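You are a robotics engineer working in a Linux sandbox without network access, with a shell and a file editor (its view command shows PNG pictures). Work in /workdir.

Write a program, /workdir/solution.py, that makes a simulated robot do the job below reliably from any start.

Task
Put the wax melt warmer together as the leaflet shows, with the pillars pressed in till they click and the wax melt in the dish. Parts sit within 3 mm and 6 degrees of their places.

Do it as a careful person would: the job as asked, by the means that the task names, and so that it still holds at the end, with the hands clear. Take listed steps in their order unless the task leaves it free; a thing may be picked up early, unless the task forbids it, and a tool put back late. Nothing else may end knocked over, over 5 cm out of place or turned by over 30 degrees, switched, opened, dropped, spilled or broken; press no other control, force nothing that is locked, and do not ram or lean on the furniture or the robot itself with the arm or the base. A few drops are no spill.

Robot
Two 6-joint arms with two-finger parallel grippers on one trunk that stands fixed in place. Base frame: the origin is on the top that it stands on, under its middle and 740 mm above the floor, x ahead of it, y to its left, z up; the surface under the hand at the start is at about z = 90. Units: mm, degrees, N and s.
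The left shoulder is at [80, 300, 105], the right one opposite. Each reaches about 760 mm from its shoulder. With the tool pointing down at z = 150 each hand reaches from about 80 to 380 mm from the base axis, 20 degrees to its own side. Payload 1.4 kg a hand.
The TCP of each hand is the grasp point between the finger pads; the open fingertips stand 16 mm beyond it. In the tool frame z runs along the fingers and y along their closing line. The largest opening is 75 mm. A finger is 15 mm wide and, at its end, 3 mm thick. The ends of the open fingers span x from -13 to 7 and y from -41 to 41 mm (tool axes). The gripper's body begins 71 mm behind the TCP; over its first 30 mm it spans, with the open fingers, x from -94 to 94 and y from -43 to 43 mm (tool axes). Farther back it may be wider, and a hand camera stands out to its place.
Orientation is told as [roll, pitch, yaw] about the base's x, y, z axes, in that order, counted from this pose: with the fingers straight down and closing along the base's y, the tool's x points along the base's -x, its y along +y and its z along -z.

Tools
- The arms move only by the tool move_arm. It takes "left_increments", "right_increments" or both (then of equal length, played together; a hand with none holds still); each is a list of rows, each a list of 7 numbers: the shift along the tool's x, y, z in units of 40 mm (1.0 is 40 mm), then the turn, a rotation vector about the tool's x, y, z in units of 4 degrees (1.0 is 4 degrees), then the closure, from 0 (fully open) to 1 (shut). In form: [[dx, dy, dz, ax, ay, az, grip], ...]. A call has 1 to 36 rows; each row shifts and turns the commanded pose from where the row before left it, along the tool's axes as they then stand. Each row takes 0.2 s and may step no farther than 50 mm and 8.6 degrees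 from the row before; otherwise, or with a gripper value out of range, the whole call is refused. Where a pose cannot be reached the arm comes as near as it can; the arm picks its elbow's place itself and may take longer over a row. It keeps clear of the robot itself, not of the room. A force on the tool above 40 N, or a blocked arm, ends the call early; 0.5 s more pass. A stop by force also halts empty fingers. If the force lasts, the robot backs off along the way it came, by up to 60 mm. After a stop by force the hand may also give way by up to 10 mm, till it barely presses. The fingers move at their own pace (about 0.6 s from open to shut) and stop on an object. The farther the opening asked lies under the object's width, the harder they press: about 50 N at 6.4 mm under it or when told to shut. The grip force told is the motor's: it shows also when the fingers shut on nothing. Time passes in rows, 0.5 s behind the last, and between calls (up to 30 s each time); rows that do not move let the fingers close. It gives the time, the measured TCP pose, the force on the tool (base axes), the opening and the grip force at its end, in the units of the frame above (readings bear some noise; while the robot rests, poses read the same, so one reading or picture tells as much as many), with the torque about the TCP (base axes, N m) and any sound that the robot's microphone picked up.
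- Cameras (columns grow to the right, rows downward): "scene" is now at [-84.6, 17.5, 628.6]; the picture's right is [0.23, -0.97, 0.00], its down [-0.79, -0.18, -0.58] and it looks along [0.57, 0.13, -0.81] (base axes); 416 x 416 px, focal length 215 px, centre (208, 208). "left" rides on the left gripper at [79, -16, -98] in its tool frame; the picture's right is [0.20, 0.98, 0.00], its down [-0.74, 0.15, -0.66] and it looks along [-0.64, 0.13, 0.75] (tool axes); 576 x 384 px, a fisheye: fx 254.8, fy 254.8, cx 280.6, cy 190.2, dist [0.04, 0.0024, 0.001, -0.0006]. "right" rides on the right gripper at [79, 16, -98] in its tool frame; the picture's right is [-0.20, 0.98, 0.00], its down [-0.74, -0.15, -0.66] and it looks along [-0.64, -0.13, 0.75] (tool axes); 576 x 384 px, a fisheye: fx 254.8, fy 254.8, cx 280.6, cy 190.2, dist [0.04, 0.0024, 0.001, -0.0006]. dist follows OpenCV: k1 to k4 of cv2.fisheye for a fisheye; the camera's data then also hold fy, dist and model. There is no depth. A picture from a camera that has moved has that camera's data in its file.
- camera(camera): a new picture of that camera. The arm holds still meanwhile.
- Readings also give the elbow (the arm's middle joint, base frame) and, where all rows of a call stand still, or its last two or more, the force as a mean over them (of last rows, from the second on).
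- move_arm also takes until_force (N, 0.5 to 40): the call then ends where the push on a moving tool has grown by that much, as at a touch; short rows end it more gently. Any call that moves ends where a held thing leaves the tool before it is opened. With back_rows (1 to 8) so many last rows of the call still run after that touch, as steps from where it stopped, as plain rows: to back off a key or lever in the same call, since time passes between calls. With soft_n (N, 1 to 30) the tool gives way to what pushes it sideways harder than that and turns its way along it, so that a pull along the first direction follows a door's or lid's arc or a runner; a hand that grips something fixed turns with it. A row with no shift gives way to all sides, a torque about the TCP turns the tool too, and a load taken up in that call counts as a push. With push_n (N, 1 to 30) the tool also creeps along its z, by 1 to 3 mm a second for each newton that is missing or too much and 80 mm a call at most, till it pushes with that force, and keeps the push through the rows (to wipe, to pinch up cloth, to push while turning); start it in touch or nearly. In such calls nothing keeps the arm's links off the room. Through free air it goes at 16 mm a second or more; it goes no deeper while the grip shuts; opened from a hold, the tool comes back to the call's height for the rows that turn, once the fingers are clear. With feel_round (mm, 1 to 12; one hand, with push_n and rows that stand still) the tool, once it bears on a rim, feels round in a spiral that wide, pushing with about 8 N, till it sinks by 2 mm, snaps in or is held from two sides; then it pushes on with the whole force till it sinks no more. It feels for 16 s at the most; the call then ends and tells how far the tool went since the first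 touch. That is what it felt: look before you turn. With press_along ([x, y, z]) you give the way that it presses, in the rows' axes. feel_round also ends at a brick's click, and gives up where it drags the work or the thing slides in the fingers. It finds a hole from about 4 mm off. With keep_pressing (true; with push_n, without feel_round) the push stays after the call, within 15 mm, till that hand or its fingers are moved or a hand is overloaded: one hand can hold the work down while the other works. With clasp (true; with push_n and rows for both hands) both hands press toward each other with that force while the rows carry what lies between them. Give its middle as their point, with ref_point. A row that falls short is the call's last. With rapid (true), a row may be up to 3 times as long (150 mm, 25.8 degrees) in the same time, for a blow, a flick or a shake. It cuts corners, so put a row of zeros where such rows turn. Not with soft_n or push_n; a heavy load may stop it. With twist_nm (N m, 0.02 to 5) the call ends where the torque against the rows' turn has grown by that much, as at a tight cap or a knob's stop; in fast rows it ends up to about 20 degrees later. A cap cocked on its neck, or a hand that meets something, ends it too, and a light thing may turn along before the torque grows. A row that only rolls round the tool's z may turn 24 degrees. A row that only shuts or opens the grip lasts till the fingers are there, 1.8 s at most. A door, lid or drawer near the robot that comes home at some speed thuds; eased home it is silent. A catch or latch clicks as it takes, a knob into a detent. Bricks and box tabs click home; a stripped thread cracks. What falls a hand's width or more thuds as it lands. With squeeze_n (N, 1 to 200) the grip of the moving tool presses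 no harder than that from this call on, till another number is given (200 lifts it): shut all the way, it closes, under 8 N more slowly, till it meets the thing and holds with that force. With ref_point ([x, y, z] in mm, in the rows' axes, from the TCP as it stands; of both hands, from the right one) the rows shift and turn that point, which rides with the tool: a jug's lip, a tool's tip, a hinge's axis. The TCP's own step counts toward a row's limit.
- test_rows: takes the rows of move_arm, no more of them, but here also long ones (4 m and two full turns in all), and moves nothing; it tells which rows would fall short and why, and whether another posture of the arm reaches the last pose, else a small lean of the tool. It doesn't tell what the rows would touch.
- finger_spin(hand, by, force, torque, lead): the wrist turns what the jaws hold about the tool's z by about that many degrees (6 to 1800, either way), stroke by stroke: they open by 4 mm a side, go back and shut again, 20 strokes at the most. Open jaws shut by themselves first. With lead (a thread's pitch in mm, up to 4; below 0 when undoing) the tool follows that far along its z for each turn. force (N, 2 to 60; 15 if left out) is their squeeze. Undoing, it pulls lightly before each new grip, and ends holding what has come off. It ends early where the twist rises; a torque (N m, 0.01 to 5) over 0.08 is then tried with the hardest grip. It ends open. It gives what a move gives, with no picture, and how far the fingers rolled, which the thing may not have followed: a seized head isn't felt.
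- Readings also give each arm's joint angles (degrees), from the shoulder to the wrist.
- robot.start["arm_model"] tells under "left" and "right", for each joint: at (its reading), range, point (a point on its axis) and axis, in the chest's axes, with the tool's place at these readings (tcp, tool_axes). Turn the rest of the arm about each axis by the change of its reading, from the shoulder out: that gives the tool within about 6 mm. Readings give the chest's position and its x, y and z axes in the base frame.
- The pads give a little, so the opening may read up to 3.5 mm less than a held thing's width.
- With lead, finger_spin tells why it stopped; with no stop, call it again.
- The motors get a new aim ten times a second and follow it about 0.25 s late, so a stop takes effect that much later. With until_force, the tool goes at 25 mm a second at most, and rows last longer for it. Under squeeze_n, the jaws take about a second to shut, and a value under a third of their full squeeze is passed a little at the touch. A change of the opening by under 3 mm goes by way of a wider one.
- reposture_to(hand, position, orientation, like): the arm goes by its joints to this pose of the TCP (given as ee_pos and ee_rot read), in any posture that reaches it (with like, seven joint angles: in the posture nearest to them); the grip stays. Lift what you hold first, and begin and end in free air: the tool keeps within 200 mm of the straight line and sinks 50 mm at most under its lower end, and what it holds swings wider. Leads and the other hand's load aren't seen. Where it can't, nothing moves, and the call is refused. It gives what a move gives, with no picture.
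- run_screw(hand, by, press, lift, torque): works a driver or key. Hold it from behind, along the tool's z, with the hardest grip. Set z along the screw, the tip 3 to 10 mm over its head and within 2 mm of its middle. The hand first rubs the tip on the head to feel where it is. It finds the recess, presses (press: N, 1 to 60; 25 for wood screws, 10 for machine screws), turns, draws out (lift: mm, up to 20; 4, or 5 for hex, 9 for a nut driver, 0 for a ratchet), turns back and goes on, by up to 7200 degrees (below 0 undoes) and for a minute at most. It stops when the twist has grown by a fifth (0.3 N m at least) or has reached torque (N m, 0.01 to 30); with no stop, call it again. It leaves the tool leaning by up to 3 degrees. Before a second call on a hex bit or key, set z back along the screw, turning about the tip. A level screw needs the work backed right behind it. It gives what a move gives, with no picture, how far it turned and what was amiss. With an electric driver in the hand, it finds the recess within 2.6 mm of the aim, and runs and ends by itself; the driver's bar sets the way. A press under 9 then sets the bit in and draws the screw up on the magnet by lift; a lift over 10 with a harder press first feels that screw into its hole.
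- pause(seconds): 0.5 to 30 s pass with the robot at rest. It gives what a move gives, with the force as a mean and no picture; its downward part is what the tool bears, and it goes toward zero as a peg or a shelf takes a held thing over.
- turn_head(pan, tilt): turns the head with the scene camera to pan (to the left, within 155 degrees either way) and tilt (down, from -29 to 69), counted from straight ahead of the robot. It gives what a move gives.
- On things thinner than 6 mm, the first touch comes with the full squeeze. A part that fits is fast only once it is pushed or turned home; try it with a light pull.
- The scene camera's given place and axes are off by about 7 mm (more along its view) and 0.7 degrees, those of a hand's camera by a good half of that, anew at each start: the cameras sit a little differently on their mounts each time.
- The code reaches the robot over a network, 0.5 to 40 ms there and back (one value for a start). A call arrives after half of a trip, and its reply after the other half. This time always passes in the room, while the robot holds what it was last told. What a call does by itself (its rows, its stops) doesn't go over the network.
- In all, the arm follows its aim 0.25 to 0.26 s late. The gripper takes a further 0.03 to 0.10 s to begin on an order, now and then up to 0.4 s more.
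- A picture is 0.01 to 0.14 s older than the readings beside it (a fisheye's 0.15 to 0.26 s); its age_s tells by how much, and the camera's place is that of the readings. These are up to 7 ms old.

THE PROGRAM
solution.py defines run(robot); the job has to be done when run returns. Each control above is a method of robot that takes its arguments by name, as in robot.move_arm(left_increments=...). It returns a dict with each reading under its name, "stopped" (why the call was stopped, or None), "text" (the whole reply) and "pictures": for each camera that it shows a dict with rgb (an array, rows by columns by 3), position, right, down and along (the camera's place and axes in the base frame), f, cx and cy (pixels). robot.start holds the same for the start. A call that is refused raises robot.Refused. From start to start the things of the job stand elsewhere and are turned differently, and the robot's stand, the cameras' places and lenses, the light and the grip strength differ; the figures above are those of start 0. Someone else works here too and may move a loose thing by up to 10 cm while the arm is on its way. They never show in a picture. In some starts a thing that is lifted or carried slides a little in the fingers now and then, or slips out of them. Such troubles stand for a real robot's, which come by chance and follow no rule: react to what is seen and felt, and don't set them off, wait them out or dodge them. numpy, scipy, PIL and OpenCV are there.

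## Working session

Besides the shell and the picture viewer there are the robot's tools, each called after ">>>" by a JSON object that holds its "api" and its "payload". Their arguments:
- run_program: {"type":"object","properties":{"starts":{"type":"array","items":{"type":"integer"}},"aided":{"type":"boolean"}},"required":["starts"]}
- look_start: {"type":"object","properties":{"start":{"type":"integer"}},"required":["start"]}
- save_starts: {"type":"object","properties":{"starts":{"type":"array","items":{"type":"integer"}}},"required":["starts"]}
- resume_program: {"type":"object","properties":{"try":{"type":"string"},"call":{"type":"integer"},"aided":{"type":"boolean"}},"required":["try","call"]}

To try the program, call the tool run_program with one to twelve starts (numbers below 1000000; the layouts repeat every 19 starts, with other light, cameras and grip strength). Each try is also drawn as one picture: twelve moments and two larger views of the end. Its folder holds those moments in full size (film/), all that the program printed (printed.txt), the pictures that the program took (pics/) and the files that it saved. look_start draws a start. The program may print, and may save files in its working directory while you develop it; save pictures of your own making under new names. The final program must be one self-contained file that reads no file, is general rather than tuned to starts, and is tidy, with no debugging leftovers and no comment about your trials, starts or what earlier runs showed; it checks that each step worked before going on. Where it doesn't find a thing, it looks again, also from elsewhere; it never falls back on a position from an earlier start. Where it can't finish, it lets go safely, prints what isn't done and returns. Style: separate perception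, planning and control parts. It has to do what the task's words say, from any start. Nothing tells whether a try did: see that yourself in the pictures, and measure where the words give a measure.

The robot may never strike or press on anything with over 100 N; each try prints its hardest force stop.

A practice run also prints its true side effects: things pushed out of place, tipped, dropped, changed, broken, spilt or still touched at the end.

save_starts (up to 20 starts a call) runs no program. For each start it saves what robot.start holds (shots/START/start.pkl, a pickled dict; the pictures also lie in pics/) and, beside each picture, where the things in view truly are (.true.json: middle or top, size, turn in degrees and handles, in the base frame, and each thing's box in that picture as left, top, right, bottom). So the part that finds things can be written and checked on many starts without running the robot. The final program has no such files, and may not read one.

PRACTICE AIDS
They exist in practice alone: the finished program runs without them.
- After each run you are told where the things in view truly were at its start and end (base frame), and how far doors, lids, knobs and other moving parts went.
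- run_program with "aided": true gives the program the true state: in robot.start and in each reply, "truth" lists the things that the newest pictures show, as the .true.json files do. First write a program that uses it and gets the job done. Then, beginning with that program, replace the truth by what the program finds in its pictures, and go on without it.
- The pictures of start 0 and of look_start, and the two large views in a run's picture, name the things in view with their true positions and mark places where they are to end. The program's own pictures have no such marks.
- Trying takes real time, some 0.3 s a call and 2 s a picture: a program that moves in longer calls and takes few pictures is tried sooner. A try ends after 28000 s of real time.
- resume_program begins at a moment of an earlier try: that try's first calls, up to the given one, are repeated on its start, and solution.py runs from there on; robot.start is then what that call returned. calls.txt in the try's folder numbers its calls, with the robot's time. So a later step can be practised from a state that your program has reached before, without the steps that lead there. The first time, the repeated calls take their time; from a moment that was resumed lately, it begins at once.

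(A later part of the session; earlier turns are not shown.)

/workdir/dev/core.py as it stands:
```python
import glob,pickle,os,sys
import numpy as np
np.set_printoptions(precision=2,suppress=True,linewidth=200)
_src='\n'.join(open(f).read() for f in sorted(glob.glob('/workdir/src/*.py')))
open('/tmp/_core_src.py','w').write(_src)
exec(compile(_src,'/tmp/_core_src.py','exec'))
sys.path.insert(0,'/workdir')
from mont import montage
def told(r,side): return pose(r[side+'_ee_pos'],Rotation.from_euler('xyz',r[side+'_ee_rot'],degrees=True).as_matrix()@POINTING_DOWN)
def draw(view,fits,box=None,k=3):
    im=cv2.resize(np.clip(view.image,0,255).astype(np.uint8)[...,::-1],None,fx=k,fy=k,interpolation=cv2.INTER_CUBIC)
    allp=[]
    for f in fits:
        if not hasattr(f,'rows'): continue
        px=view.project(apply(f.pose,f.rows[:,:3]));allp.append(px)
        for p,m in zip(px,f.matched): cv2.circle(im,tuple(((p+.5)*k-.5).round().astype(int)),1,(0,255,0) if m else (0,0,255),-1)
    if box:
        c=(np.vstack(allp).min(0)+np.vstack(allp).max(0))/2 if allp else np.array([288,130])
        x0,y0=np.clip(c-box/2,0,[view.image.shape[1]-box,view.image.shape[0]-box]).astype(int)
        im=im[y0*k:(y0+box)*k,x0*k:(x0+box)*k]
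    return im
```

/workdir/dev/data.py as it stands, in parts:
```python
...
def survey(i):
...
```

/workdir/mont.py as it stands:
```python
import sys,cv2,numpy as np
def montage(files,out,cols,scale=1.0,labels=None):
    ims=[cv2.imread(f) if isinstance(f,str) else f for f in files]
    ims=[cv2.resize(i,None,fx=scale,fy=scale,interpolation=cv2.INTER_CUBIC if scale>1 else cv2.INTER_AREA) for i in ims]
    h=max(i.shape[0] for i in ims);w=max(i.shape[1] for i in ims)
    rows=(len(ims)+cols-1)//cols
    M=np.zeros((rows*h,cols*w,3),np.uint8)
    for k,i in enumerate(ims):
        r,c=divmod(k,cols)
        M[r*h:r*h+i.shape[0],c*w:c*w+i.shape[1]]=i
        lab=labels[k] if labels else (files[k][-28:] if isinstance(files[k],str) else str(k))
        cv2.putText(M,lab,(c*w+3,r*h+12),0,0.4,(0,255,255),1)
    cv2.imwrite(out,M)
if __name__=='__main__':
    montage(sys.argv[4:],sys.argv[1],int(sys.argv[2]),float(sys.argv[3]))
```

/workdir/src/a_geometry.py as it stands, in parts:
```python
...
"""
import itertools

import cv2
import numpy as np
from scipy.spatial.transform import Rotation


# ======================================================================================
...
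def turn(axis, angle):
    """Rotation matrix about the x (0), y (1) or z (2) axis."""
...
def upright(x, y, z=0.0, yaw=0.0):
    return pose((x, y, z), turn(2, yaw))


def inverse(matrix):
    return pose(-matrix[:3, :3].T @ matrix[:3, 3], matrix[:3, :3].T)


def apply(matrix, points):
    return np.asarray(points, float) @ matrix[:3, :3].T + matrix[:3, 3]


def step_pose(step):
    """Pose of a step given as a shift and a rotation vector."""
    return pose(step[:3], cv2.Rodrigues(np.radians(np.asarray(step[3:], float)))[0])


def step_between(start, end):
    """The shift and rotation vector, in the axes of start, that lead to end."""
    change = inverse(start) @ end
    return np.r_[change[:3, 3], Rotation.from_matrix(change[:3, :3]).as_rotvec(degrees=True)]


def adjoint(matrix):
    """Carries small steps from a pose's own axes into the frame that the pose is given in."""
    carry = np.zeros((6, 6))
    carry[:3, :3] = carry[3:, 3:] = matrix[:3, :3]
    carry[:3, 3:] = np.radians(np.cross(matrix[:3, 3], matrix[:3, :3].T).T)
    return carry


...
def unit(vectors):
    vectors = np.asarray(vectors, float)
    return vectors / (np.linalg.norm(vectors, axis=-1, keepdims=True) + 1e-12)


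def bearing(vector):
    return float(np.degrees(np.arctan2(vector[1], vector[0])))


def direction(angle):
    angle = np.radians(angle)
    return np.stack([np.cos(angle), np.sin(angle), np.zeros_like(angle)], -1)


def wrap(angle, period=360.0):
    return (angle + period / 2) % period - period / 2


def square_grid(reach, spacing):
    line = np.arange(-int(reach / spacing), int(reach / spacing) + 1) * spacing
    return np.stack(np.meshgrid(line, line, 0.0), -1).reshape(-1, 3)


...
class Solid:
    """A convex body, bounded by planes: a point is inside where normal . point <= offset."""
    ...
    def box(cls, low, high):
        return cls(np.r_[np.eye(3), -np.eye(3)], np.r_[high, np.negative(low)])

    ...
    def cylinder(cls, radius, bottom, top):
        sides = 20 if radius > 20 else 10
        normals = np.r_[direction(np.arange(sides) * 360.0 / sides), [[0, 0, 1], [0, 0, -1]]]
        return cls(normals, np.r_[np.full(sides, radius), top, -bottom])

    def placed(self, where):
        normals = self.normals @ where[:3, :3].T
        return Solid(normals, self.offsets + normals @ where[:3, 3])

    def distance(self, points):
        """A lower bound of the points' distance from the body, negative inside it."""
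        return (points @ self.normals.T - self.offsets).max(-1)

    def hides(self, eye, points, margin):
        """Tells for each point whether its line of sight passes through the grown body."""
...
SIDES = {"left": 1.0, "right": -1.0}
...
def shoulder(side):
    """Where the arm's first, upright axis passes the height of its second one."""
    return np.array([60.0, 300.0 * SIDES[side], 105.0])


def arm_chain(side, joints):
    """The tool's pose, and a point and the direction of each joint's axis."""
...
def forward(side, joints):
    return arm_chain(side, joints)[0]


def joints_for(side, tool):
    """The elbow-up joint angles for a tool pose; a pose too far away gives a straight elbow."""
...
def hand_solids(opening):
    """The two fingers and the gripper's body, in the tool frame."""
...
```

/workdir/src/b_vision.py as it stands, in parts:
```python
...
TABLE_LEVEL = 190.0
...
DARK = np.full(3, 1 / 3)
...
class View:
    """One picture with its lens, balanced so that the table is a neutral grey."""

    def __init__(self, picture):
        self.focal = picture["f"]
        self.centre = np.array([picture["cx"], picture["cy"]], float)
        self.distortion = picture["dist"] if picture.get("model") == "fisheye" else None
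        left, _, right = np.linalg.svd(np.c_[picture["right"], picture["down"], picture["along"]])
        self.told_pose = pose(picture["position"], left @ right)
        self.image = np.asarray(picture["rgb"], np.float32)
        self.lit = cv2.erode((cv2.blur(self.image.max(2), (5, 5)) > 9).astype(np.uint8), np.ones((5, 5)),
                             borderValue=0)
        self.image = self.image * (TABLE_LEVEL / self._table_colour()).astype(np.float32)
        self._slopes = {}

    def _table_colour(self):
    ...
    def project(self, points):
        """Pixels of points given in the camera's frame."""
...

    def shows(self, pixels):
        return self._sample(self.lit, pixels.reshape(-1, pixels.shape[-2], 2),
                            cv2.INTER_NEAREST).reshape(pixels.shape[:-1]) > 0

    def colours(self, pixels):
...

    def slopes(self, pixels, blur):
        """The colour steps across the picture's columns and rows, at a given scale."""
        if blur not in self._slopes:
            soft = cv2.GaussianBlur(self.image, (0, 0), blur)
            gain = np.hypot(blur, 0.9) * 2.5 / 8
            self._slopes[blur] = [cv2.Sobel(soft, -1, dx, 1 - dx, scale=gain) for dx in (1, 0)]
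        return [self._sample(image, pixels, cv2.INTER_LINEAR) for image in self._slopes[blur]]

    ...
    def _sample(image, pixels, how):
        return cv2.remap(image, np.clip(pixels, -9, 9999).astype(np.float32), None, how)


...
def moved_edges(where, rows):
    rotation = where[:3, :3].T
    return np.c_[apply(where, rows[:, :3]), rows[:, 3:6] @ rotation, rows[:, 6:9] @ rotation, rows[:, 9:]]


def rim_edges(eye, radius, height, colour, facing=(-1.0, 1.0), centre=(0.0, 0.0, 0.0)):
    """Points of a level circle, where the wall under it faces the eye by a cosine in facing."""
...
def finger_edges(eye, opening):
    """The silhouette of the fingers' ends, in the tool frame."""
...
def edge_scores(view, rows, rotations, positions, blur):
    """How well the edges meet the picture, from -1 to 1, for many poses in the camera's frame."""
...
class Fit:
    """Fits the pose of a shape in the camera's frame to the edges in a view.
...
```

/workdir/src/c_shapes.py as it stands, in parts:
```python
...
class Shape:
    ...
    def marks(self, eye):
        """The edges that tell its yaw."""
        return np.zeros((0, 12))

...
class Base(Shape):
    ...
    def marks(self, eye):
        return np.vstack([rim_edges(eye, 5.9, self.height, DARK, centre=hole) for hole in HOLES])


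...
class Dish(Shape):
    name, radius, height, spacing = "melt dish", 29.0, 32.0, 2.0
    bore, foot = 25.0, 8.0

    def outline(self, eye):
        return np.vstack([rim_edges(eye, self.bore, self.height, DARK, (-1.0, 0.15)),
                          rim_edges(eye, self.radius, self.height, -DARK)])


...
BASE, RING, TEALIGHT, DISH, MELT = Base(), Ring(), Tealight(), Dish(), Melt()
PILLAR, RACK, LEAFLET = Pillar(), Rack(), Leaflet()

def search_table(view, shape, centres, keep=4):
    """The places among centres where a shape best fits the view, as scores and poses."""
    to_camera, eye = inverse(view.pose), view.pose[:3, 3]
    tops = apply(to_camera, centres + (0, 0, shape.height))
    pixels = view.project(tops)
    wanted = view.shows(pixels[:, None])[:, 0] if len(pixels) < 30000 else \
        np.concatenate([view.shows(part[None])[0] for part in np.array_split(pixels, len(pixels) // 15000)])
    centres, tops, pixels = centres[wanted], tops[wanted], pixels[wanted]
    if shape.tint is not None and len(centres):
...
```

```bash
cd /workdir && python3 - <<'EOF'
p='src/b_vision.py';s=open(p).read()
s=s.replace('''        return self._sample(self.lit, pixels.reshape(-1, pixels.shape[-2], 2),
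                            cv2.INTER_NEAREST).reshape(pixels.shape[:-1]) > 0
''','''        return self._sample(self.lit, pixels, cv2.INTER_NEAREST) > 0
''')
s=s.replace('''        return cv2.remap(image, np.clip(pixels, -9, 9999).astype(np.float32), None, how)
''','''        count = pixels.size // 2
        places = np.zeros((count // 256 + 1, 256, 2), np.float32)
        places.reshape(-1, 2)[:count] = np.clip(pixels, -9, 9999).reshape(-1, 2)
        values = cv2.remap(image, places, None, how).reshape(-1, *image.shape[2:])
        return values[:count].reshape(pixels.shape[:-1] + image.shape[2:])
''')
s=s.replace('''        colours = self.colours(pixels[self.shows(pixels)][None])[0] if self.shows(pixels).sum() > 50 \\
            else self.image[self.lit > 0]
''','''        pixels = pixels[self.shows(pixels)]
        colours = self.colours(pixels) if len(pixels) > 50 else self.image[self.lit > 0]
''')
s=s.replace('''    """One picture with its lens, balanced so that the table is a neutral grey."""

    def __init__(self, picture):
''','''    """One picture with its lens, balanced so that the table is a neutral grey.

    pose is where its camera is believed to be, and blockers are the robot's own solids in its way.
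    """

    def __init__(self, picture):
''')
s=s.replace('''        self.image = np.asarray(picture["rgb"], np.float32)
''','''        self.pose, self.camera, self.joints, self.blockers = self.told_pose, None, None, []
        self.image = np.asarray(picture["rgb"], np.float32)
''')
s=s.replace('''    def shows(self, pixels):''','''    def pixels(self, points):
        """Pixels of points given in the base frame."""
        return self.project(apply(inverse(self.pose), points))

    def shows(self, pixels):''')
s=s.replace('''    def slopes(self, pixels, blur):''','''    def bare(self, pixels):
        """Tells which pixels look like the table, in light or shade."""
        colours = self.colours(pixels)
        level = colours.mean(-1)
        return (level > 0.5 * TABLE_LEVEL) & (np.ptp(colours, axis=-1) < 0.13 * level)

    def slopes(self, pixels, blur):''')
open(p,'w').write(s)
p='src/c_shapes.py';s=open(p).read()
s=s[:s.index('def search_table')].rstrip()+'\n'
s=s.replace('''    name, radius, height, spacing = "melt dish", 29.0, 32.0, 2.0
    bore, foot = 25.0, 8.0

    def outline(self, eye):
        return np.vstack([rim_edges(eye, self.bore, self.height, DARK, (-1.0, 0.15)),
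                          rim_edges(eye, self.radius, self.height, -DARK)])
''','''    name, radius, height, spacing = "melt dish", 29.0, 32.0, 2.5
    bore, foot = 25.0, 8.0

    def outline(self, eye):
        blur = max(np.linalg.norm(eye) / 170.0 - 2.0, 0.0)
        return np.vstack([rim_edges(eye, self.bore - blur, self.height, DARK, (-1.0, 0.15)),
                          rim_edges(eye, self.radius + blur, self.height, -DARK)])
''')
open(p,'w').write(s)
EOF
cat > src/d_calibration.py <<'EOF'


# ======================================================================================
# Perception: learning from the pictures how far the robot's readings are off
# ======================================================================================

class Unknowns:
    """Some numbers to be estimated, each expected to be zero within its spread."""

    def __init__(self, spread):
        self.spread = np.asarray(spread, float)
        self.values = np.zeros(len(self.spread))


class Spot(Unknowns):
    """The place where a thing has stood on the table for some pictures."""

    def __init__(self, guess, round_shape, spread=40.0):
        super().__init__((spread, spread, 0.05, 0.03, 0.03, 1.0 if round_shape else 10.0))
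        self.guess = upright(guess[0, 3], guess[1, 3], 0.0, bearing(guess[:2, 0]))

    @property
    def pose(self):
        return self.guess @ step_pose(self.values)


class SceneCamera(Unknowns):
    """The head's camera sits a little differently than told."""

    NOISE = np.diag(np.array([1.5, 1.5, 4.0, 0.15, 0.15, 0.15]) ** 2)

    def __init__(self):
        super().__init__((6.0, 6.0, 10.0, 1.0, 1.0, 0.8))

    def place(self, view):
        """The camera's pose, its slopes over the unknowns, and its scatter from picture to picture."""
        return view.told_pose @ step_pose(self.values), np.eye(6), self.NOISE


class ArmModel(Unknowns):
    """An arm as it truly is: its footing, joint offsets, sag under its weight, and camera mount."""

    FOOTING, OFFSETS, SAG, MOUNT = slice(0, 6), slice(6, 12), slice(12, 18), slice(18, 24)
    PLAY = np.array([0.13, 0.06, 0.06, 0.08, 0.08, 0.15])
    NOISE = np.diag(np.array([0.3, 0.3, 0.5, 0.1, 0.1, 0.1]) ** 2)

    def __init__(self, side, told_mount):
        super().__init__(np.r_[3.0, 3.0, 2.0, 0.4, 1.5, 0.3, np.full(6, 2.0),
                               0.01, 0.4, 1.0, 1.2, 1.0, 0.01, 2.5, 2.7, 5.0, 0.25, 0.25, 0.3])
        self.side, self.told_mount = side, told_mount

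    @property
    def mount(self):
        return self.told_mount @ step_pose(self.values[self.MOUNT])

    @property
    def footing(self):
        return pose(shoulder(self.side)) @ step_pose(self.values[self.FOOTING]) @ pose(-shoulder(self.side))

    @staticmethod
    def _levers(joints):
        """Roughly how much of the arm's weight bears on each joint."""
        upper, fore, hand, swing = np.sin(np.radians(
            [joints[1], joints[1] + joints[2] - 14.0, joints[1:4].sum() - 180.0, joints[4] - 90.0]))
        return np.array([0.0, upper + fore, fore, hand, swing, 0.0])

    def _bend(self, joints):
        return self.values[self.OFFSETS] + self.values[self.SAG] * self._levers(joints)

    def tool(self, joints):
        """Where the tool truly is at these told joint angles."""
        return self.footing @ forward(self.side, joints + self._bend(joints))

    def joints(self, tool):
        """The told joint angles at which the tool is truly at this pose."""
        true = joints_for(self.side, inverse(self.footing) @ tool)
        return true - self._bend(true - self._bend(true))

    def place(self, view):
        """The camera's pose, its slopes over the unknowns, and its scatter from picture to picture."""
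        tool, points, axes = arm_chain(self.side, view.joints + self._bend(view.joints))
        camera = tool @ self.mount
        carry = adjoint(inverse(camera))
        turns = carry @ np.c_[np.radians(np.cross(points, axes)), axes].T
        slopes = np.c_[carry @ adjoint(pose(shoulder(self.side))), turns, turns * self._levers(view.joints), np.eye(6)]
        return self.footing @ camera, slopes, (turns * self.PLAY ** 2) @ turns.T + self.NOISE


class Calibration:
    """A robust least-squares estimate of the cameras' errors and the things' spots from all sightings."""

    FINGER_NOISE = np.diag(np.array([0.4, 0.4, 0.8, 0.2, 0.2, 0.2]) ** 2)

    def __init__(self, cameras):
        self.sightings, self.columns, self.covariance = [], {}, np.zeros((0, 0))
        for camera in cameras:
            self._enrol(camera)

    def _enrol(self, unknowns):
        first = len(self.covariance)
        self.columns[unknowns] = slice(first, first + len(unknowns.spread))
        self.covariance = block_diag(self.covariance, np.diag(unknowns.spread ** 2))

    def _predict(self, view, spot):
        """A spot's pose in the camera's frame, its slopes over all unknowns, and its scatter.

        With no spot it is the pose of the camera's own hand.
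        """
        slopes = np.zeros((6, len(self.covariance)))
        if spot is None:
            seen = inverse(view.camera.mount)
            slopes[:, self.columns[view.camera]][:, ArmModel.MOUNT] = -adjoint(inverse(seen))
            return seen, slopes, self.FINGER_NOISE
        camera, camera_slopes, scatter = view.camera.place(view)
        seen = inverse(camera) @ spot.pose
        carry = adjoint(inverse(seen))
        slopes[:, self.columns[view.camera]] = -carry @ camera_slopes
        if spot in self.columns:
            slopes[:, self.columns[spot]] = np.eye(6)
        return seen, slopes, carry @ scatter @ carry.T

    def expect(self, view, spot):
        """Where a spot should be seen in the camera's frame, and the covariance of that."""
        seen, slopes, scatter = self._predict(view, spot)
        if spot is not None and spot not in self.columns:
            scatter = scatter + np.diag(spot.spread ** 2)
        return seen, slopes @ self.covariance @ slopes.T + scatter

    def add(self, view, spot, fit):
        if spot is not None and spot not in self.columns:
            self._enrol(spot)
        stamp = SimpleNamespace(camera=view.camera, joints=view.joints, told_pose=view.told_pose)
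        self.sightings.append((stamp, spot, fit.pose, fit.own_step, 3.0 * fit.own_covariance))
        for newest in (self.sightings[-1], None):
            self._improve(newest)

    def _improve(self, trusted):
        values = np.concatenate([unknowns.values for unknowns in self.columns])
        normal = np.diag(np.concatenate([unknowns.spread for unknowns in self.columns]) ** -2)
        pull = normal @ values
        for sighting in self.sightings:
            view, spot, fitted, step, covariance = sighting
            seen, slopes, scatter = self._predict(view, spot)
            error = step_between(fitted, seen) - step
            weight = np.linalg.inv(covariance + scatter)
            if sighting is not trusted:
                weight = weight / (1.0 + error @ weight @ error / 15.0)
            normal += slopes.T @ weight @ slopes
            pull += slopes.T @ weight @ error
        self.covariance = np.linalg.inv(normal)
        values -= self.covariance @ pull
        for unknowns, columns in self.columns.items():
            unknowns.values = values[columns]
EOF
cat > src/e_world.py <<'EOF'


# ======================================================================================
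# Perception: what stands where
# ======================================================================================

class Thing:
    """A part or a piece of furniture. Its members stand on it and their poses are told in its frame."""

    def __init__(self, shape, where):
        self.shape, self.pose, self.members, self.spot = shape, where, [], None

    @property
    def period(self):
        """The yaw after which it looks the same, with all that stands on it."""
        pillars = sum(member.shape is PILLAR for member in self.members)
        return 360.0 if pillars in (1, 2) else self.shape.period

    def solids(self, without=None):
        parts = [(self, self.pose)] + [(member, self.pose @ member.pose) for member in self.members]
        return [part.shape.solid().placed(where) for part, where in parts if part is not without]

    def edges(self, eye):
        """The edges of it and its members, in its frame, without those that they hide from each other."""
        parts = [(self.shape, np.eye(4))] + [(member.shape, member.pose) for member in self.members]
        solids = [shape.solid().placed(where) for shape, where in parts]
        rows = [moved_edges(where, shape.edges(apply(inverse(where), eye))) for shape, where in parts]
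        return np.vstack([own[~hidden(eye, own[:, :3], solids[:k] + solids[k + 1:], 1.5)]
                          for k, own in enumerate(rows)])


def hidden(eye, points, solids, margin):
    result = np.zeros(len(points), bool)
    for solid in solids:
        result |= solid.hides(eye, points, margin)
    return result


def score_places(view, shape, centres):
    """How well a shape fits the view when it stands at each of centres, and its best yaw there."""
    scores, yaws = np.zeros(len(centres)), np.zeros(len(centres))
    tried = np.arange(len(centres))
    if shape.tint is not None:
        colours = view.colours(view.pixels(centres + (0, 0, shape.height)))
        tried = tried[colours @ shape.tint < colours.mean(1) * (shape.tint.sum() - 0.12)]
    if not len(tried):
        return scores, yaws
    to_camera, eye = inverse(view.pose), view.pose[:3, 3]
    toward = eye - centres[tried]
    pixel = np.percentile(np.linalg.norm(toward, axis=1), 30) / view.focal
    blur = float(np.clip(np.round(1.2 * shape.spacing / pixel) / 2, 0.6, 4.0))
    bearings = np.degrees(np.arctan2(toward[:, 1], toward[:, 0]))
    facing = to_camera[:3, :3] @ Rotation.from_euler("z", bearings[:, None], degrees=True).as_matrix()
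    typical_eye = np.array([np.median(np.hypot(toward[:, 0], toward[:, 1])), 0.0, eye[2]])
    by_turn = []
    for angle in shape.turns:
        rows = shape.outline(turn(2, -angle) @ typical_eye)
        rows = moved_edges(upright(0, 0, 0, angle), rows[::len(rows) // 45 + 1])
        by_turn.append(edge_scores(view, rows, facing, apply(to_camera, centres[tried]), blur))
    scores[tried], yaws[tried] = np.max(by_turn, 0), bearings + np.take(shape.turns, np.argmax(by_turn, 0))
    if shape is not LEAFLET:
        likely = scores > 0.1
        around = direction(np.arange(0.0, 360.0, 22.5)) * (shape.radius + 10.0) + (0, 0, shape.height / 2)
        scores[likely] *= np.minimum(view.bare(view.pixels(centres[likely, None] + around)).mean(1) / 0.75, 1.0)
    return scores, yaws


def within_reach(points):
    """Tells which points of the table lie before the robot and could be reached by an arm."""
    reach = np.min([np.linalg.norm(points[:, :2] - shoulder(side)[:2], axis=1) for side in SIDES], 0)
    return (reach > 70.0) & (reach < 680.0) & (points[:, 0] > 20.0) & (np.hypot(points[:, 0], points[:, 1]) > 70.0)


class World:
    """Keeps the things, finds them in views and learns the robot's errors from each sighting."""

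    GOOD_SHARE, GOOD_COUNT, MOST_SURPRISE = 0.55, 16, 5.0

    def __init__(self, cameras):
        self.things, self.calibration = {}, Calibration(cameras)

    def solids(self, without=None):
        return [solid for thing in self.things.values() for solid in thing.solids(without)]

    def place(self, view):
        view.pose = view.camera.place(view)[0]

    def search(self, views, shape, centre=(350.0, 50.0, 0.0), reach=560.0, slack=6.0):
        """The likeliest places of a shape on the table, over all views, as scores and poses."""
        grid = square_grid(reach, shape.spacing) + (centre[0], centre[1], 0.0)
        side, grow = int(round(len(grid) ** 0.5)), 2 * int(slack / shape.spacing) + 1
        others = [solid for thing in self.things.values() if thing.shape is not shape for solid in thing.solids()]
        free = np.flatnonzero(within_reach(grid))
        for solid in others:
            free = free[solid.distance(grid[free] + (0, 0, 4.0)) > -2.0]
        total, count, best, yaws = np.zeros((4, len(grid)))
        for view in views:
            self.place(view)
            tops = grid[free] + (0, 0, shape.height)
            shown = view.shows(view.pixels(tops))
            seen = free[shown][~hidden(view.pose[:3, 3], tops[shown], others + view.blockers_placed(), 2.0)]
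            scores = np.zeros(len(grid))
            scores[seen], turned = score_places(view, shape, grid[seen])
            yaws[seen] = np.where(scores[seen] > best[seen], turned, yaws[seen])
            best = np.maximum(best, scores)
            total[seen] += cv2.dilate(scores.reshape(side, side), np.ones((grow, grow))).ravel()[seen]
            count[seen] += 1
        merit, found = total / (count + 0.5), []
        while len(found) < 4 and merit.max() > 0.1:
            away = np.linalg.norm(grid - grid[merit.argmax()], axis=1)
            index = np.argmax(np.where(away <= 1.5 * slack + shape.spacing, best, 0.0))
            found.append((float(merit.max()), upright(*grid[index], yaws[index])))
            merit[away < shape.radius + 2 * slack + 10.0] = 0.0
        return found

    def visible_edges(self, view, thing, without=()):
        """A function that gives the edges of a thing that the view can show at a pose in its frame."""
        to_camera = inverse(view.pose)
        solids = [solid.placed(to_camera) for other in self.things.values() if other is not thing
                  for solid in other.solids()] + view.blockers

        def edges_at(where):
            rows = thing.edges(inverse(where)[:3, 3])
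            return rows[~hidden(np.zeros(3), apply(where, rows[:, :3]), solids, 2.5)]
        return edges_at

    def sight(self, view, thing, guess=None):
        """Fits a thing near its last place, or near guess, and notes where it is. Gives the fit, if any."""
        self.place(view)
        round_shape = thing.shape.period is None
        edges_at = self.visible_edges(view, thing)
        known = thing.spot if guess is None else None
        spot = known or Spot(thing.pose if guess is None else guess, round_shape, 4.0)
        expected, covariance = self.calibration.expect(view, spot)
        start = self._slide(view, edges_at, expected, np.clip(3 * np.sqrt(covariance[:2, :2].trace()), 6.0, 60.0))
        if start is None:
            return None
        if not round_shape:
            start = self._spin(view, thing, edges_at, start)
        for spot in ([known] if known else []) + [Spot(view.pose @ start, round_shape)]:
            fit = Fit(view, edges_at, *self.calibration.expect(view, spot), start=start)
            if fit.share >= self.GOOD_SHARE and fit.count >= self.GOOD_COUNT and fit.surprise <= self.MOST_SURPRISE:
                self.calibration.add(view, spot, fit)
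                self.place(view)
                thing.spot, thing.pose = spot, view.pose @ fit.pose
                return fit
        return None

    @staticmethod
    def _slide(view, edges_at, where, reach):
        """Slides a pose over the table to where its edges meet the picture best."""
        rows = edges_at(where)
        if len(rows) < 12:
            return None
        pixel = np.linalg.norm(where[:3, 3]) / view.focal
        blur = 1.5 if reach < 15 * pixel else 2.5
        places = apply(where, square_grid(reach, max(blur * pixel * 0.8, reach / 25)))
        scores = edge_scores(view, rows[::len(rows) // 120 + 1],
                             np.broadcast_to(where[:3, :3], (len(places), 3, 3)), places, blur)
        return pose(places[scores.argmax()], where[:3, :3])

    @staticmethod
    def _spin(view, thing, edges_at, where):
        """Turns a pose to the yaw at which its edges meet the picture best."""
        if thing.shape in (BASE, RING):
            where = Fit(view, edges_at, where, np.diag([5.0, 5.0, 3.0, 1.0, 1.0, 0.1]) ** 2, reaches=(4, 3)).pose
        half = 60.0 if thing.shape in (BASE, RING) else 12.0
        eye = inverse(where)[:3, 3]
        rows = [thing.shape.marks(eye) if half > 12 else thing.shape.edges(eye)]
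        rows += [moved_edges(member.pose, member.shape.edges(apply(inverse(member.pose), eye)))
                 for member in thing.members if member.shape is PILLAR]
        angles = np.arange(-half, half, 1.0)
        spins = where[:3, :3] @ Rotation.from_euler("z", angles[:, None], degrees=True).as_matrix()
        scores = edge_scores(view, np.vstack(rows), spins, np.broadcast_to(where[:3, 3], (len(angles), 3)), 1.0)
        return pose(where[:3, 3], spins[np.argmax(scores - 0.03 * np.abs(angles) / half)])
EOF
python3 - <<'EOF'
p='/workdir/src/a_geometry.py';s=open(p).read()
s=s.replace('''import itertools

import cv2
import numpy as np
''','''import itertools
from types import SimpleNamespace

import cv2
import numpy as np
from scipy.linalg import block_diag
''')
s+='''

def link_solids(side, joints):
    """The upper arm, the forearm and the wrist, in the base frame."""
    points = arm_chain(side, joints)[1]
    across = direction(90.0 - SIDES[side] * joints[0])
    solids = []
    for start, end, half in ((points[1], points[2], 42.0), (points[2], points[3], 55.0), (points[3], points[4], 40.0)):
        along = unit(end - start)
        link = Solid.box((-20.0, -half, -half), (np.linalg.norm(end - start) + half, half, half))
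        solids.append(link.placed(pose(start, np.c_[along, across, np.cross(along, across)])))
    return solids


FIXED_SOLIDS = [Solid.cylinder(55.0, 0.0, 60.0), Solid.cylinder(30.0, 0.0, 600.0)] + [
    solid.placed(upright(*shoulder(side)[:2])) for side in SIDES
    for solid in (Solid.cylinder(55.0, 0.0, 140.0), Solid.box((-38.0, -102.0, 0.0), (38.0, 102.0, 20.0)))]
'''
open(p,'w').write(s)
p='/workdir/src/b_vision.py';s=open(p).read()
s=s.replace('''    def shows(self, pixels):''','''    def blockers_placed(self):
        return [solid.placed(self.pose) for solid in self.blockers]

    def shows(self, pixels):''')
s=s.replace("and blockers are the robot's own solids in its way.","and blockers are the robot's solids in its frame.")
open(p,'w').write(s)
EOF
cat > t13.py <<'EOF'
import sys,time;sys.path.insert(0,'dev')
from core import *;from data import *
def views_of(L):
    models={s:ArmModel(s,inverse(told(e['r'],s))@View(e['pic']).told_pose) for e in L[:2] for s in [e['cam']]};models['scene']=SceneCamera()
    W=World(models.values());V=[]
    for e in L[3:]:
        if e['tag']=='survey2':continue
        v=View(e['pic']);v.camera=m=models[e['cam']];sol=list(FIXED_SOLIDS)
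        for s in SIDES:
            if s!=e['cam']:
                T=told(e['r'],s);sol+=link_solids(s,joints_for(s,T))+[x.placed(T) for x in hand_solids(75)]
        v.blockers=[x.placed(inverse(v.told_pose)) for x in sol]
        if e['cam']!='scene':
            v.joints=joints_for(m.side,v.told_pose@inverse(m.told_mount))
            f=Fit(v,lambda T:finger_edges(inverse(T)[:3,3],e['r'][m.side+'_gripper_width']),*W.calibration.expect(v,None),reaches=(10,8,5,3,2,2))
            if f.share>.8: W.calibration.add(v,None,f)
            v.blockers+=[x.placed(inverse(m.mount)) for x in hand_solids(75)]
        V.append(v)
    return W,V
if __name__=='__main__':
  for i in map(int,sys.argv[1:]):
    L,T=survey(i);W,V=views_of(L);o=f'{i:2} f{len(W.calibration.sightings)}';t0=time.time()
    for S in (LEAFLET,RING,BASE,RACK,MELT,DISH,TEALIGHT):
        t=[t for t in T if S.name in t['name'] and t['name']!='leaflet' and (S is not LEAFLET or 'warmer' in t['name'])]
        c=np.array(t[0]['centre'][:2]) if t else np.zeros(2)
        if S is LEAFLET and t: c=apply(upright(*c,0,t[0]['yaw']),[150,-66,0])[:2]
        F=W.search(V,S,slack=20 if S in(LEAFLET,RING) else 10 if S in (BASE,RACK) else 5)
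        if not F: o+=f' | {S.name[-4:]} NONE';continue
        th=W.things[S]=Thing(S,F[0][1]);n=0
        if S is RACK: th.members=[Thing(PILLAR,p) for p in RACK.slots]
        for v in sorted(V,key=lambda v:(v.joints is not None,np.linalg.norm(v.pose[:3,3]-th.pose[:3,3]))):
            if W.sight(v,th): n+=1
        if th.spot: th.pose=th.spot.pose
        e=np.linalg.norm(th.pose[:2,3]-c)
        o+=f" | {S.name[-4:]} {F[0][0]:.2f}/{F[1][0] if len(F)>1 else 0:.2f} n{n} e{e:3.0f}"+(f" y{wrap(bearing(th.pose[:2,0])-t[0]['yaw'],S.period):3.0f}" if S.period and t else '')
    print(o,f'{time.time()-t0:.0f}s',flush=True)
EOF
export OMP_NUM_THREADS=1; (python3 t13.py 0 1 2 3 4 5 6 7 8 > v/o1.txt 2>&1 & python3 t13.py 9 10 11 12 13 14 15 16 17 18 > v/o2.txt 2>&1; wait); cat v/o1.txt v/o2.txt
```

```text
 0 f5 | flet 0.27/0.11 n5 e 11 y -1 | ring 0.75/0.29 n4 e  5 y  1 | base 0.48/0.26 n3 e  8 y  1 | rack 0.54/0.31 n6 e 10 y  2 | melt 0.63/0.00 n6 e  9 | dish 0.45/0.19 n2 e  7 | ight 0.71/0.41 n5 e 13 21s
 1 f5 | flet 0.30/0.15 n5 e 14 y  1 | ring 0.70/0.32 n5 e 15 y -3 | base 0.26/0.22 n2 e 11 y -0 | rack 0.59/0.17 n6 e 11 y -1 | melt 0.45/0.00 n5 e 11 | dish 0.56/0.17 n3 e  8 | ight 0.78/0.39 n5 e 10 21s
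 2 f5 | flet 0.35/0.12 n4 e  7 y -0 | ring 0.75/0.31 n5 e  2 y  1 | base 0.57/0.29 n6 e  8 y  1 | rack 0.61/0.20 n6 e 13 y  2 | melt 0.61/0.00 n2 e 11 | dish 0.49/0.17 n4 e 10 | ight 0.68/0.35 n4 e 11 21s
 3 f5 | flet 0.28/0.00 n4 e 14 y -1 | ring 0.60/0.35 n5 e 11 y  0 | base 0.66/0.26 n6 e  9 y  0 | rack 0.57/0.17 n5 e 10 y  1 | melt 0.60/0.00 n3 e  8 | dish 0.57/0.16 n4 e 10 | ight 0.59/0.36 n2 e 11 22s
 4 f3 | flet 0.55/0.11 n4 e 16 y -1 | ring 0.75/0.29 n5 e 10 y  2 | base 0.43/0.25 n5 e 17 y  2 | rack 0.60/0.19 n6 e 19 y  2 | melt 0.64/0.00 n6 e 18 | dish 0.52/0.16 n6 e 14 | ight 0.74/0.34 n3 e 20 21s
 5 f5 | flet 0.13/0.12 n0 e370 y 80 | ring 0.59/0.31 n4 e  2 y -0 | base 0.60/0.27 n6 e  4 y -0 | rack 0.60/0.23 n6 e  7 y -0 | melt NONE | dish 0.55/0.16 n4 e  6 | ight 0.69/0.32 n4 e  5 18s
 6 f2 | flet 0.26/0.16 n4 e 16 y -0 | ring 0.78/0.39 n4 e  3 y -2 | base 0.69/0.19 n4 e 11 y -1 | rack 0.58/0.15 n6 e 10 y -1 | melt 0.64/0.00 n4 e 13 | dish 0.46/0.19 n4 e  8 | ight 0.66/0.41 n5 e 11 19s
 7 f5 | flet 0.41/0.16 n6 e  3 y -0 | ring 0.72/0.34 n5 e  1 y  0 | base 0.64/0.25 n6 e  1 y  0 | rack 0.56/0.19 n6 e  3 y  1 | melt 0.52/0.00 n1 e  3 | dish 0.50/0.17 n4 e  1 | ight 0.69/0.30 n5 e  3 19s
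 8 f5 | flet 0.16/0.15 n0 e263 y132 | ring 0.63/0.33 n5 e  3 y -1 | base 0.65/0.29 n5 e  4 y -0 | rack 0.52/0.24 n6 e  3 y -0 | melt NONE | dish 0.52/0.19 n4 e  4 | ight 0.78/0.40 n4 e  2 17s
 9 f5 | flet 0.32/0.20 n6 e  4 y  1 | ring 0.71/0.32 n6 e  7 y  3 | base 0.56/0.22 n5 e 15 y  2 | rack 0.56/0.25 n6 e 17 y  3 | melt 0.64/0.00 n6 e 14 | dish 0.49/0.17 n4 e 14 | ight 0.76/0.35 n6 e 11 22s
10 f5 | flet 0.18/0.12 n5 e  9 y -1 | ring 0.55/0.27 n3 e  6 y -0 | base 0.46/0.25 n5 e  6 y  0 | rack 0.43/0.14 n6 e  6 y  0 | melt 0.65/0.00 n3 e  4 | dish 0.50/0.18 n3 e  4 | ight 0.76/0.42 n6 e  4 22s
11 f5 | flet 0.44/0.16 n6 e  8 y -1 | ring 0.76/0.33 n4 e  4 y -1 | base 0.52/0.21 n4 e  3 y -1 | rack 0.56/0.16 n6 e  7 y -0 | melt 0.51/0.00 n1 e  6 | dish 0.46/0.19 n4 e  4 | ight 0.78/0.38 n5 e  5 19s
12 f5 | flet 0.34/0.14 n6 e 10 y  0 | ring 0.65/0.33 n5 e  8 y  0 | base 0.47/0.28 n6 e  9 y  0 | rack 0.58/0.24 n6 e 12 y  0 | melt 0.62/0.00 n5 e  9 | dish 0.63/0.17 n4 e  9 | ight 0.74/0.28 n6 e  9 21s
13 f5 | flet 0.38/0.11 n6 e  6 y  0 | ring 0.67/0.28 n4 e  6 y 37 | base 0.38/0.25 n5 e  7 y  1 | rack 0.47/0.19 n6 e 10 y  2 | melt 0.59/0.00 n6 e 10 | dish 0.26/0.16 n4 e  5 | ight 0.69/0.36 n5 e  3 20s
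14 f5 | flet 0.29/0.13 n4 e 17 y -0 | ring 0.75/0.32 n6 e 12 y  0 | base 0.56/0.22 n5 e 17 y  0 | rack 0.57/0.22 n6 e 15 y  0 | melt 0.66/0.00 n6 e 15 | dish 0.58/0.17 n4 e 11 | ight 0.77/0.33 n5 e 16 18s
15 f5 | flet 0.22/0.19 n0 e171 y 14 | ring 0.56/0.29 n6 e  7 y -1 | base 0.69/0.25 n4 e  8 y -0 | rack 0.58/0.24 n5 e  6 y  0 | melt 0.63/0.00 n5 e  5 | dish 0.43/0.17 n2 e  6 | ight 0.74/0.30 n3 e  5 20s
16 f5 | flet 0.44/0.00 n3 e 14 y -2 | ring 0.68/0.33 n4 e  8 y  0 | base 0.59/0.23 n6 e  6 y -0 | rack 0.60/0.18 n6 e  5 y  1 | melt 0.65/0.00 n6 e  8 | dish 0.58/0.15 n4 e  6 | ight 0.71/0.31 n5 e  8 20s
17 f5 | flet 0.31/0.14 n6 e  8 y  1 | ring 0.72/0.32 n4 e 12 y  1 | base 0.49/0.29 n5 e  7 y  2 | rack 0.54/0.18 n5 e 10 y  1 | melt 0.65/0.00 n4 e  8 | dish 0.35/0.18 n5 e 11 | ight 0.69/0.35 n2 e  6 18s
18 f5 | flet 0.57/0.10 n4 e590 | ring 0.61/0.37 n5 e  4 y  0 | base 0.68/0.27 n6 e  3 y -0 | rack 0.53/0.27 n5 e  3 y -0 | melt 0.64/0.00 n3 e  4 | dish 0.49/0.16 n5 e  6 | ight 0.54/0.30 n2 e  3 18s
```

```bash
cd /workdir && python3 - <<'EOF'
p='src/e_world.py';s=open(p).read()
s=s.replace('''        total, count, best, yaws = np.zeros((4, len(grid)))
''','''        total, count, best, yaws, first, second = np.zeros((6, len(grid)))
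''')
s=s.replace('''            total[seen] += cv2.dilate(scores.reshape(side, side), np.ones((grow, grow))).ravel()[seen]
            count[seen] += 1
        merit, found = total / (count + 0.5), []
''','''            scores = cv2.dilate(scores.reshape(side, side), np.ones((grow, grow))).ravel()
            first, second = np.maximum(first, scores), np.maximum(second, np.minimum(first, scores))
            total[seen] += scores[seen]
            count[seen] += 1
        merit, found = (total / (count + 0.3) + np.where(count > 1, second, 0.7 * first)) / 2, []
''')
open(p,'w').write(s)
p='t13.py';s=open(p).read()
s=s.replace("        if e['tag']=='survey2':continue\n","")
s=s.replace("W.search(V,S,","W.search([v for v in V if S is not LEAFLET or v.joints is None],S,")
s=s.replace("            if f.share>.8:","            W.fs=getattr(W,'fs',[])+[f.share]\n            if f.share>.8:").replace("f{len(W.calibration.sightings)}","f{min(W.fs):.2f}")
open(p,'w').write(s)
EOF
export OMP_NUM_THREADS=1; (python3 t13.py 0 1 2 3 4 5 6 7 8 > v/o1.txt 2>&1 & python3 t13.py 9 10 11 12 13 14 15 16 17 18 > v/o2.txt 2>&1; wait); cat v/o1.txt v/o2.txt
cat > t14.py <<'EOF'
from t13 import *
ims=[]
for i in (4,6):
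    L,T=survey(i)
    for e in L[3:]:
        if e['cam']=='scene':continue
        v=View(e['pic']);M=inverse(told(e['r'],e['cam']))@v.told_pose
        f=Fit(v,lambda T:finger_edges(inverse(T)[:3,3],75),inverse(M),np.diag([5,5,5,.3,.3,.3])**2,reaches=(10,8,5,3,2,2))
        print(i,e['cam'],round(f.share,2),step_between(M,inverse(f.pose)))
        if f.share<.8: ims.append(draw(v,[f],None,2)[200:700,150:950])
montage(ims[:4],'v/a.png',2)
EOF
python3 t14.py
```

```text
 0 f0.94 | flet 0.17/0.16 n0 e238 y111 | ring 0.82/0.33 n4 e  5 y  1 | base 0.66/0.30 n4 e  6 y  0 | rack 0.60/0.34 n7 e  9 y  2 | melt 0.72/0.22 n7 e  9 | dish 0.50/0.27 n2 e  6 | ight 0.47/0.46 n2 e867 21s
 1 f0.92 | flet 0.74/0.17 n6 e 15 y  1 | ring 0.83/0.37 n6 e 15 y -3 | base 0.31/0.29 n0 e853 y-24 | rack 0.66/0.32 n7 e 11 y -1 | melt 0.59/0.00 n6 e 11 | dish 0.60/0.20 n3 e  8 | ight 0.85/0.52 n6 e 10 21s
 2 f0.90 | flet 0.70/0.17 n5 e  6 y  1 | ring 0.86/0.40 n6 e  2 y  1 | base 0.69/0.32 n7 e  7 y  2 | rack 0.66/0.28 n7 e 13 y  2 | melt 0.72/0.00 n3 e 11 | dish 0.56/0.23 n4 e 10 | ight 0.80/0.38 n5 e 11 22s
 3 f0.92 | flet 0.79/0.19 n5 e 12 y -1 | ring 0.81/0.38 n6 e 10 y  0 | base 0.74/0.29 n7 e  9 y  0 | rack 0.65/0.24 n6 e 10 y  1 | melt 0.67/0.00 n3 e  7 | dish 0.63/0.23 n4 e  9 | ight 0.78/0.42 n3 e 11 21s
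 4 f0.41 | flet 0.77/0.18 n5 e 14 y -1 | ring 0.87/0.35 n6 e 10 y  2 | base 0.64/0.32 n6 e 17 y  2 | rack 0.68/0.33 n7 e 19 y  2 | melt 0.71/0.00 n7 e 18 | dish 0.58/0.24 n7 e 14 | ight 0.85/0.41 n4 e 20 23s
 5 f0.88 | flet 0.19/0.16 n0 e237 y114 | ring 0.73/0.38 n4 e  2 y -0 | base 0.74/0.33 n7 e  4 y -0 | rack 0.29/0.21 n0 e 71 y 13 | melt 0.71/0.00 n5 e  5 | dish 0.61/0.22 n4 e  5 | ight 0.76/0.43 n4 e  4 20s
 6 f0.54 | flet 0.23/0.17 n0 e203 y-31 | ring 0.84/0.53 n4 e  5 y -2 | base 0.77/0.25 n4 e 15 y -2 | rack 0.62/0.25 n7 e 12 y -1 | melt 0.71/0.11 n5 e 15 | dish 0.56/0.26 n4 e  9 | ight 0.80/0.46 n6 e 12 23s
 7 f0.86 | flet 0.74/0.20 n7 e  3 y -0 | ring 0.85/0.37 n6 e  1 y  0 | base 0.75/0.30 n7 e  1 y  1 | rack 0.66/0.28 n7 e  3 y  1 | melt 0.57/0.12 n1 e  3 | dish 0.55/0.20 n4 e  1 | ight 0.81/0.33 n6 e  2 22s
 8 f0.91 | flet 0.21/0.12 n0 e266 y132 | ring 0.74/0.39 n6 e  3 y -1 | base 0.71/0.34 n6 e  4 y -0 | rack 0.66/0.36 n7 e  3 y -0 | melt NONE | dish 0.59/0.30 n4 e  4 | ight 0.86/0.45 n5 e  2 19s
 9 f0.94 | flet 0.16/0.15 n0 e123 y 58 | ring 0.80/0.35 n6 e  7 y  2 | base 0.68/0.21 n6 e 11 y  1 | rack 0.20/0.14 n0 e170 y -2 | melt NONE | dish 0.44/0.24 n4 e  9 | ight 0.84/0.43 n6 e  8 19s
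10 f0.90 | flet 0.14/0.12 n0 e410 y140 | ring 0.62/0.36 n4 e  9 y  1 | base 0.63/0.25 n6 e  7 y -0 | rack 0.53/0.23 n7 e  6 y  0 | melt NONE | dish 0.56/0.27 n3 e  4 | ight 0.84/0.47 n7 e  4 24s
11 f0.99 | flet 0.77/0.20 n7 e  8 y -1 | ring 0.83/0.35 n4 e  4 y -1 | base 0.58/0.25 n4 e  3 y -1 | rack 0.60/0.26 n7 e  7 y -0 | melt 0.71/0.00 n2 e  6 | dish 0.49/0.23 n4 e  4 | ight 0.85/0.42 n6 e  5 22s
12 f0.96 | flet 0.78/0.16 n7 e 11 y  0 | ring 0.81/0.38 n6 e  8 y  0 | base 0.65/0.35 n7 e  9 y  0 | rack 0.65/0.34 n7 e 12 y  0 | melt 0.70/0.11 n6 e  9 | dish 0.73/0.24 n4 e  9 | ight 0.82/0.34 n7 e  9 22s
13 f0.90 | flet 0.75/0.16 n7 e  5 y  0 | ring 0.82/0.35 n5 e  9 y 37 | base 0.59/0.29 n6 e  6 y  1 | rack 0.54/0.28 n7 e  9 y  2 | melt 0.66/0.00 n7 e  9 | dish 0.31/0.23 n4 e  4 | ight 0.78/0.50 n6 e  3 20s
14 f0.91 | flet 0.75/0.23 n5 e 16 y  0 | ring 0.86/0.39 n7 e 11 y  1 | base 0.68/0.26 n5 e 17 y  0 | rack 0.68/0.31 n7 e 15 y  1 | melt 0.73/0.00 n7 e 15 | dish 0.64/0.19 n4 e 11 | ight 0.85/0.34 n6 e 16 21s
15 f0.91 | flet 0.26/0.14 n0 e262 y132 | ring 0.74/0.33 n7 e  7 y -1 | base 0.75/0.29 n4 e  8 y -0 | rack 0.37/0.19 n0 e182 y-72 | melt NONE | dish 0.57/0.23 n3 e  7 | ight 0.83/0.38 n4 e  6 19s
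16 f0.95 | flet 0.12/0.00 n0 e233 y129 | ring 0.79/0.36 n4 e  5 y  0 | base 0.27/0.23 n1 e205 y 52 | rack 0.46/0.31 n6 e  3 y  0 | melt NONE | dish 0.61/0.24 n4 e  7 | ight 0.69/0.42 n2 e  7 21s
17 f0.92 | flet 0.14/0.00 n0 e254 y-47 | ring 0.58/0.38 n3 e 13 y  0 | base 0.63/0.35 n6 e  9 y  1 | rack 0.24/0.13 n0 e337 y-65 | melt 0.11/0.00 n1 e321 | dish 0.43/0.25 n6 e 11 | ight 0.79/0.40 n2 e  8 18s
18 f0.88 | flet 0.76/0.23 n5 e592 | ring 0.86/0.40 n6 e  3 y  0 | base 0.77/0.32 n7 e  3 y -0 | rack 0.62/0.35 n6 e  3 y -0 | melt 0.74/0.00 n4 e  4 | dish 0.54/0.17 n6 e  5 | ight 0.61/0.37 n2 e  3 20s
4 left 1.0 [ 1.66  2.   -0.47 -0.23  0.08  0.23]
4 left 1.0 [ 1.7   1.5  -0.59 -0.25  0.12  0.3 ]
4 left 0.91 [ 1.89  1.73 -0.79 -0.16  0.1   0.2 ]
4 right 0.45 [-7.09 -0.66  0.71  0.14  0.04  0.06]
4 right 0.49 [-6.74  0.03 -2.28 -0.03  0.    0.07]
6 left 1.0 [-2.66 -1.94 -8.45  0.18 -0.14 -0.34]
6 left 0.99 [-2.72 -2.25 -8.82  0.21 -0.15 -0.41]
6 left 0.55 [-0.62 -3.99  2.16  0.08 -0.    0.1 ]
6 right 1.0 [-2.83  2.21  6.04  0.14  0.18  0.31]
6 right 1.0 [-3.02  1.53  5.17  0.05  0.24  0.36]
```

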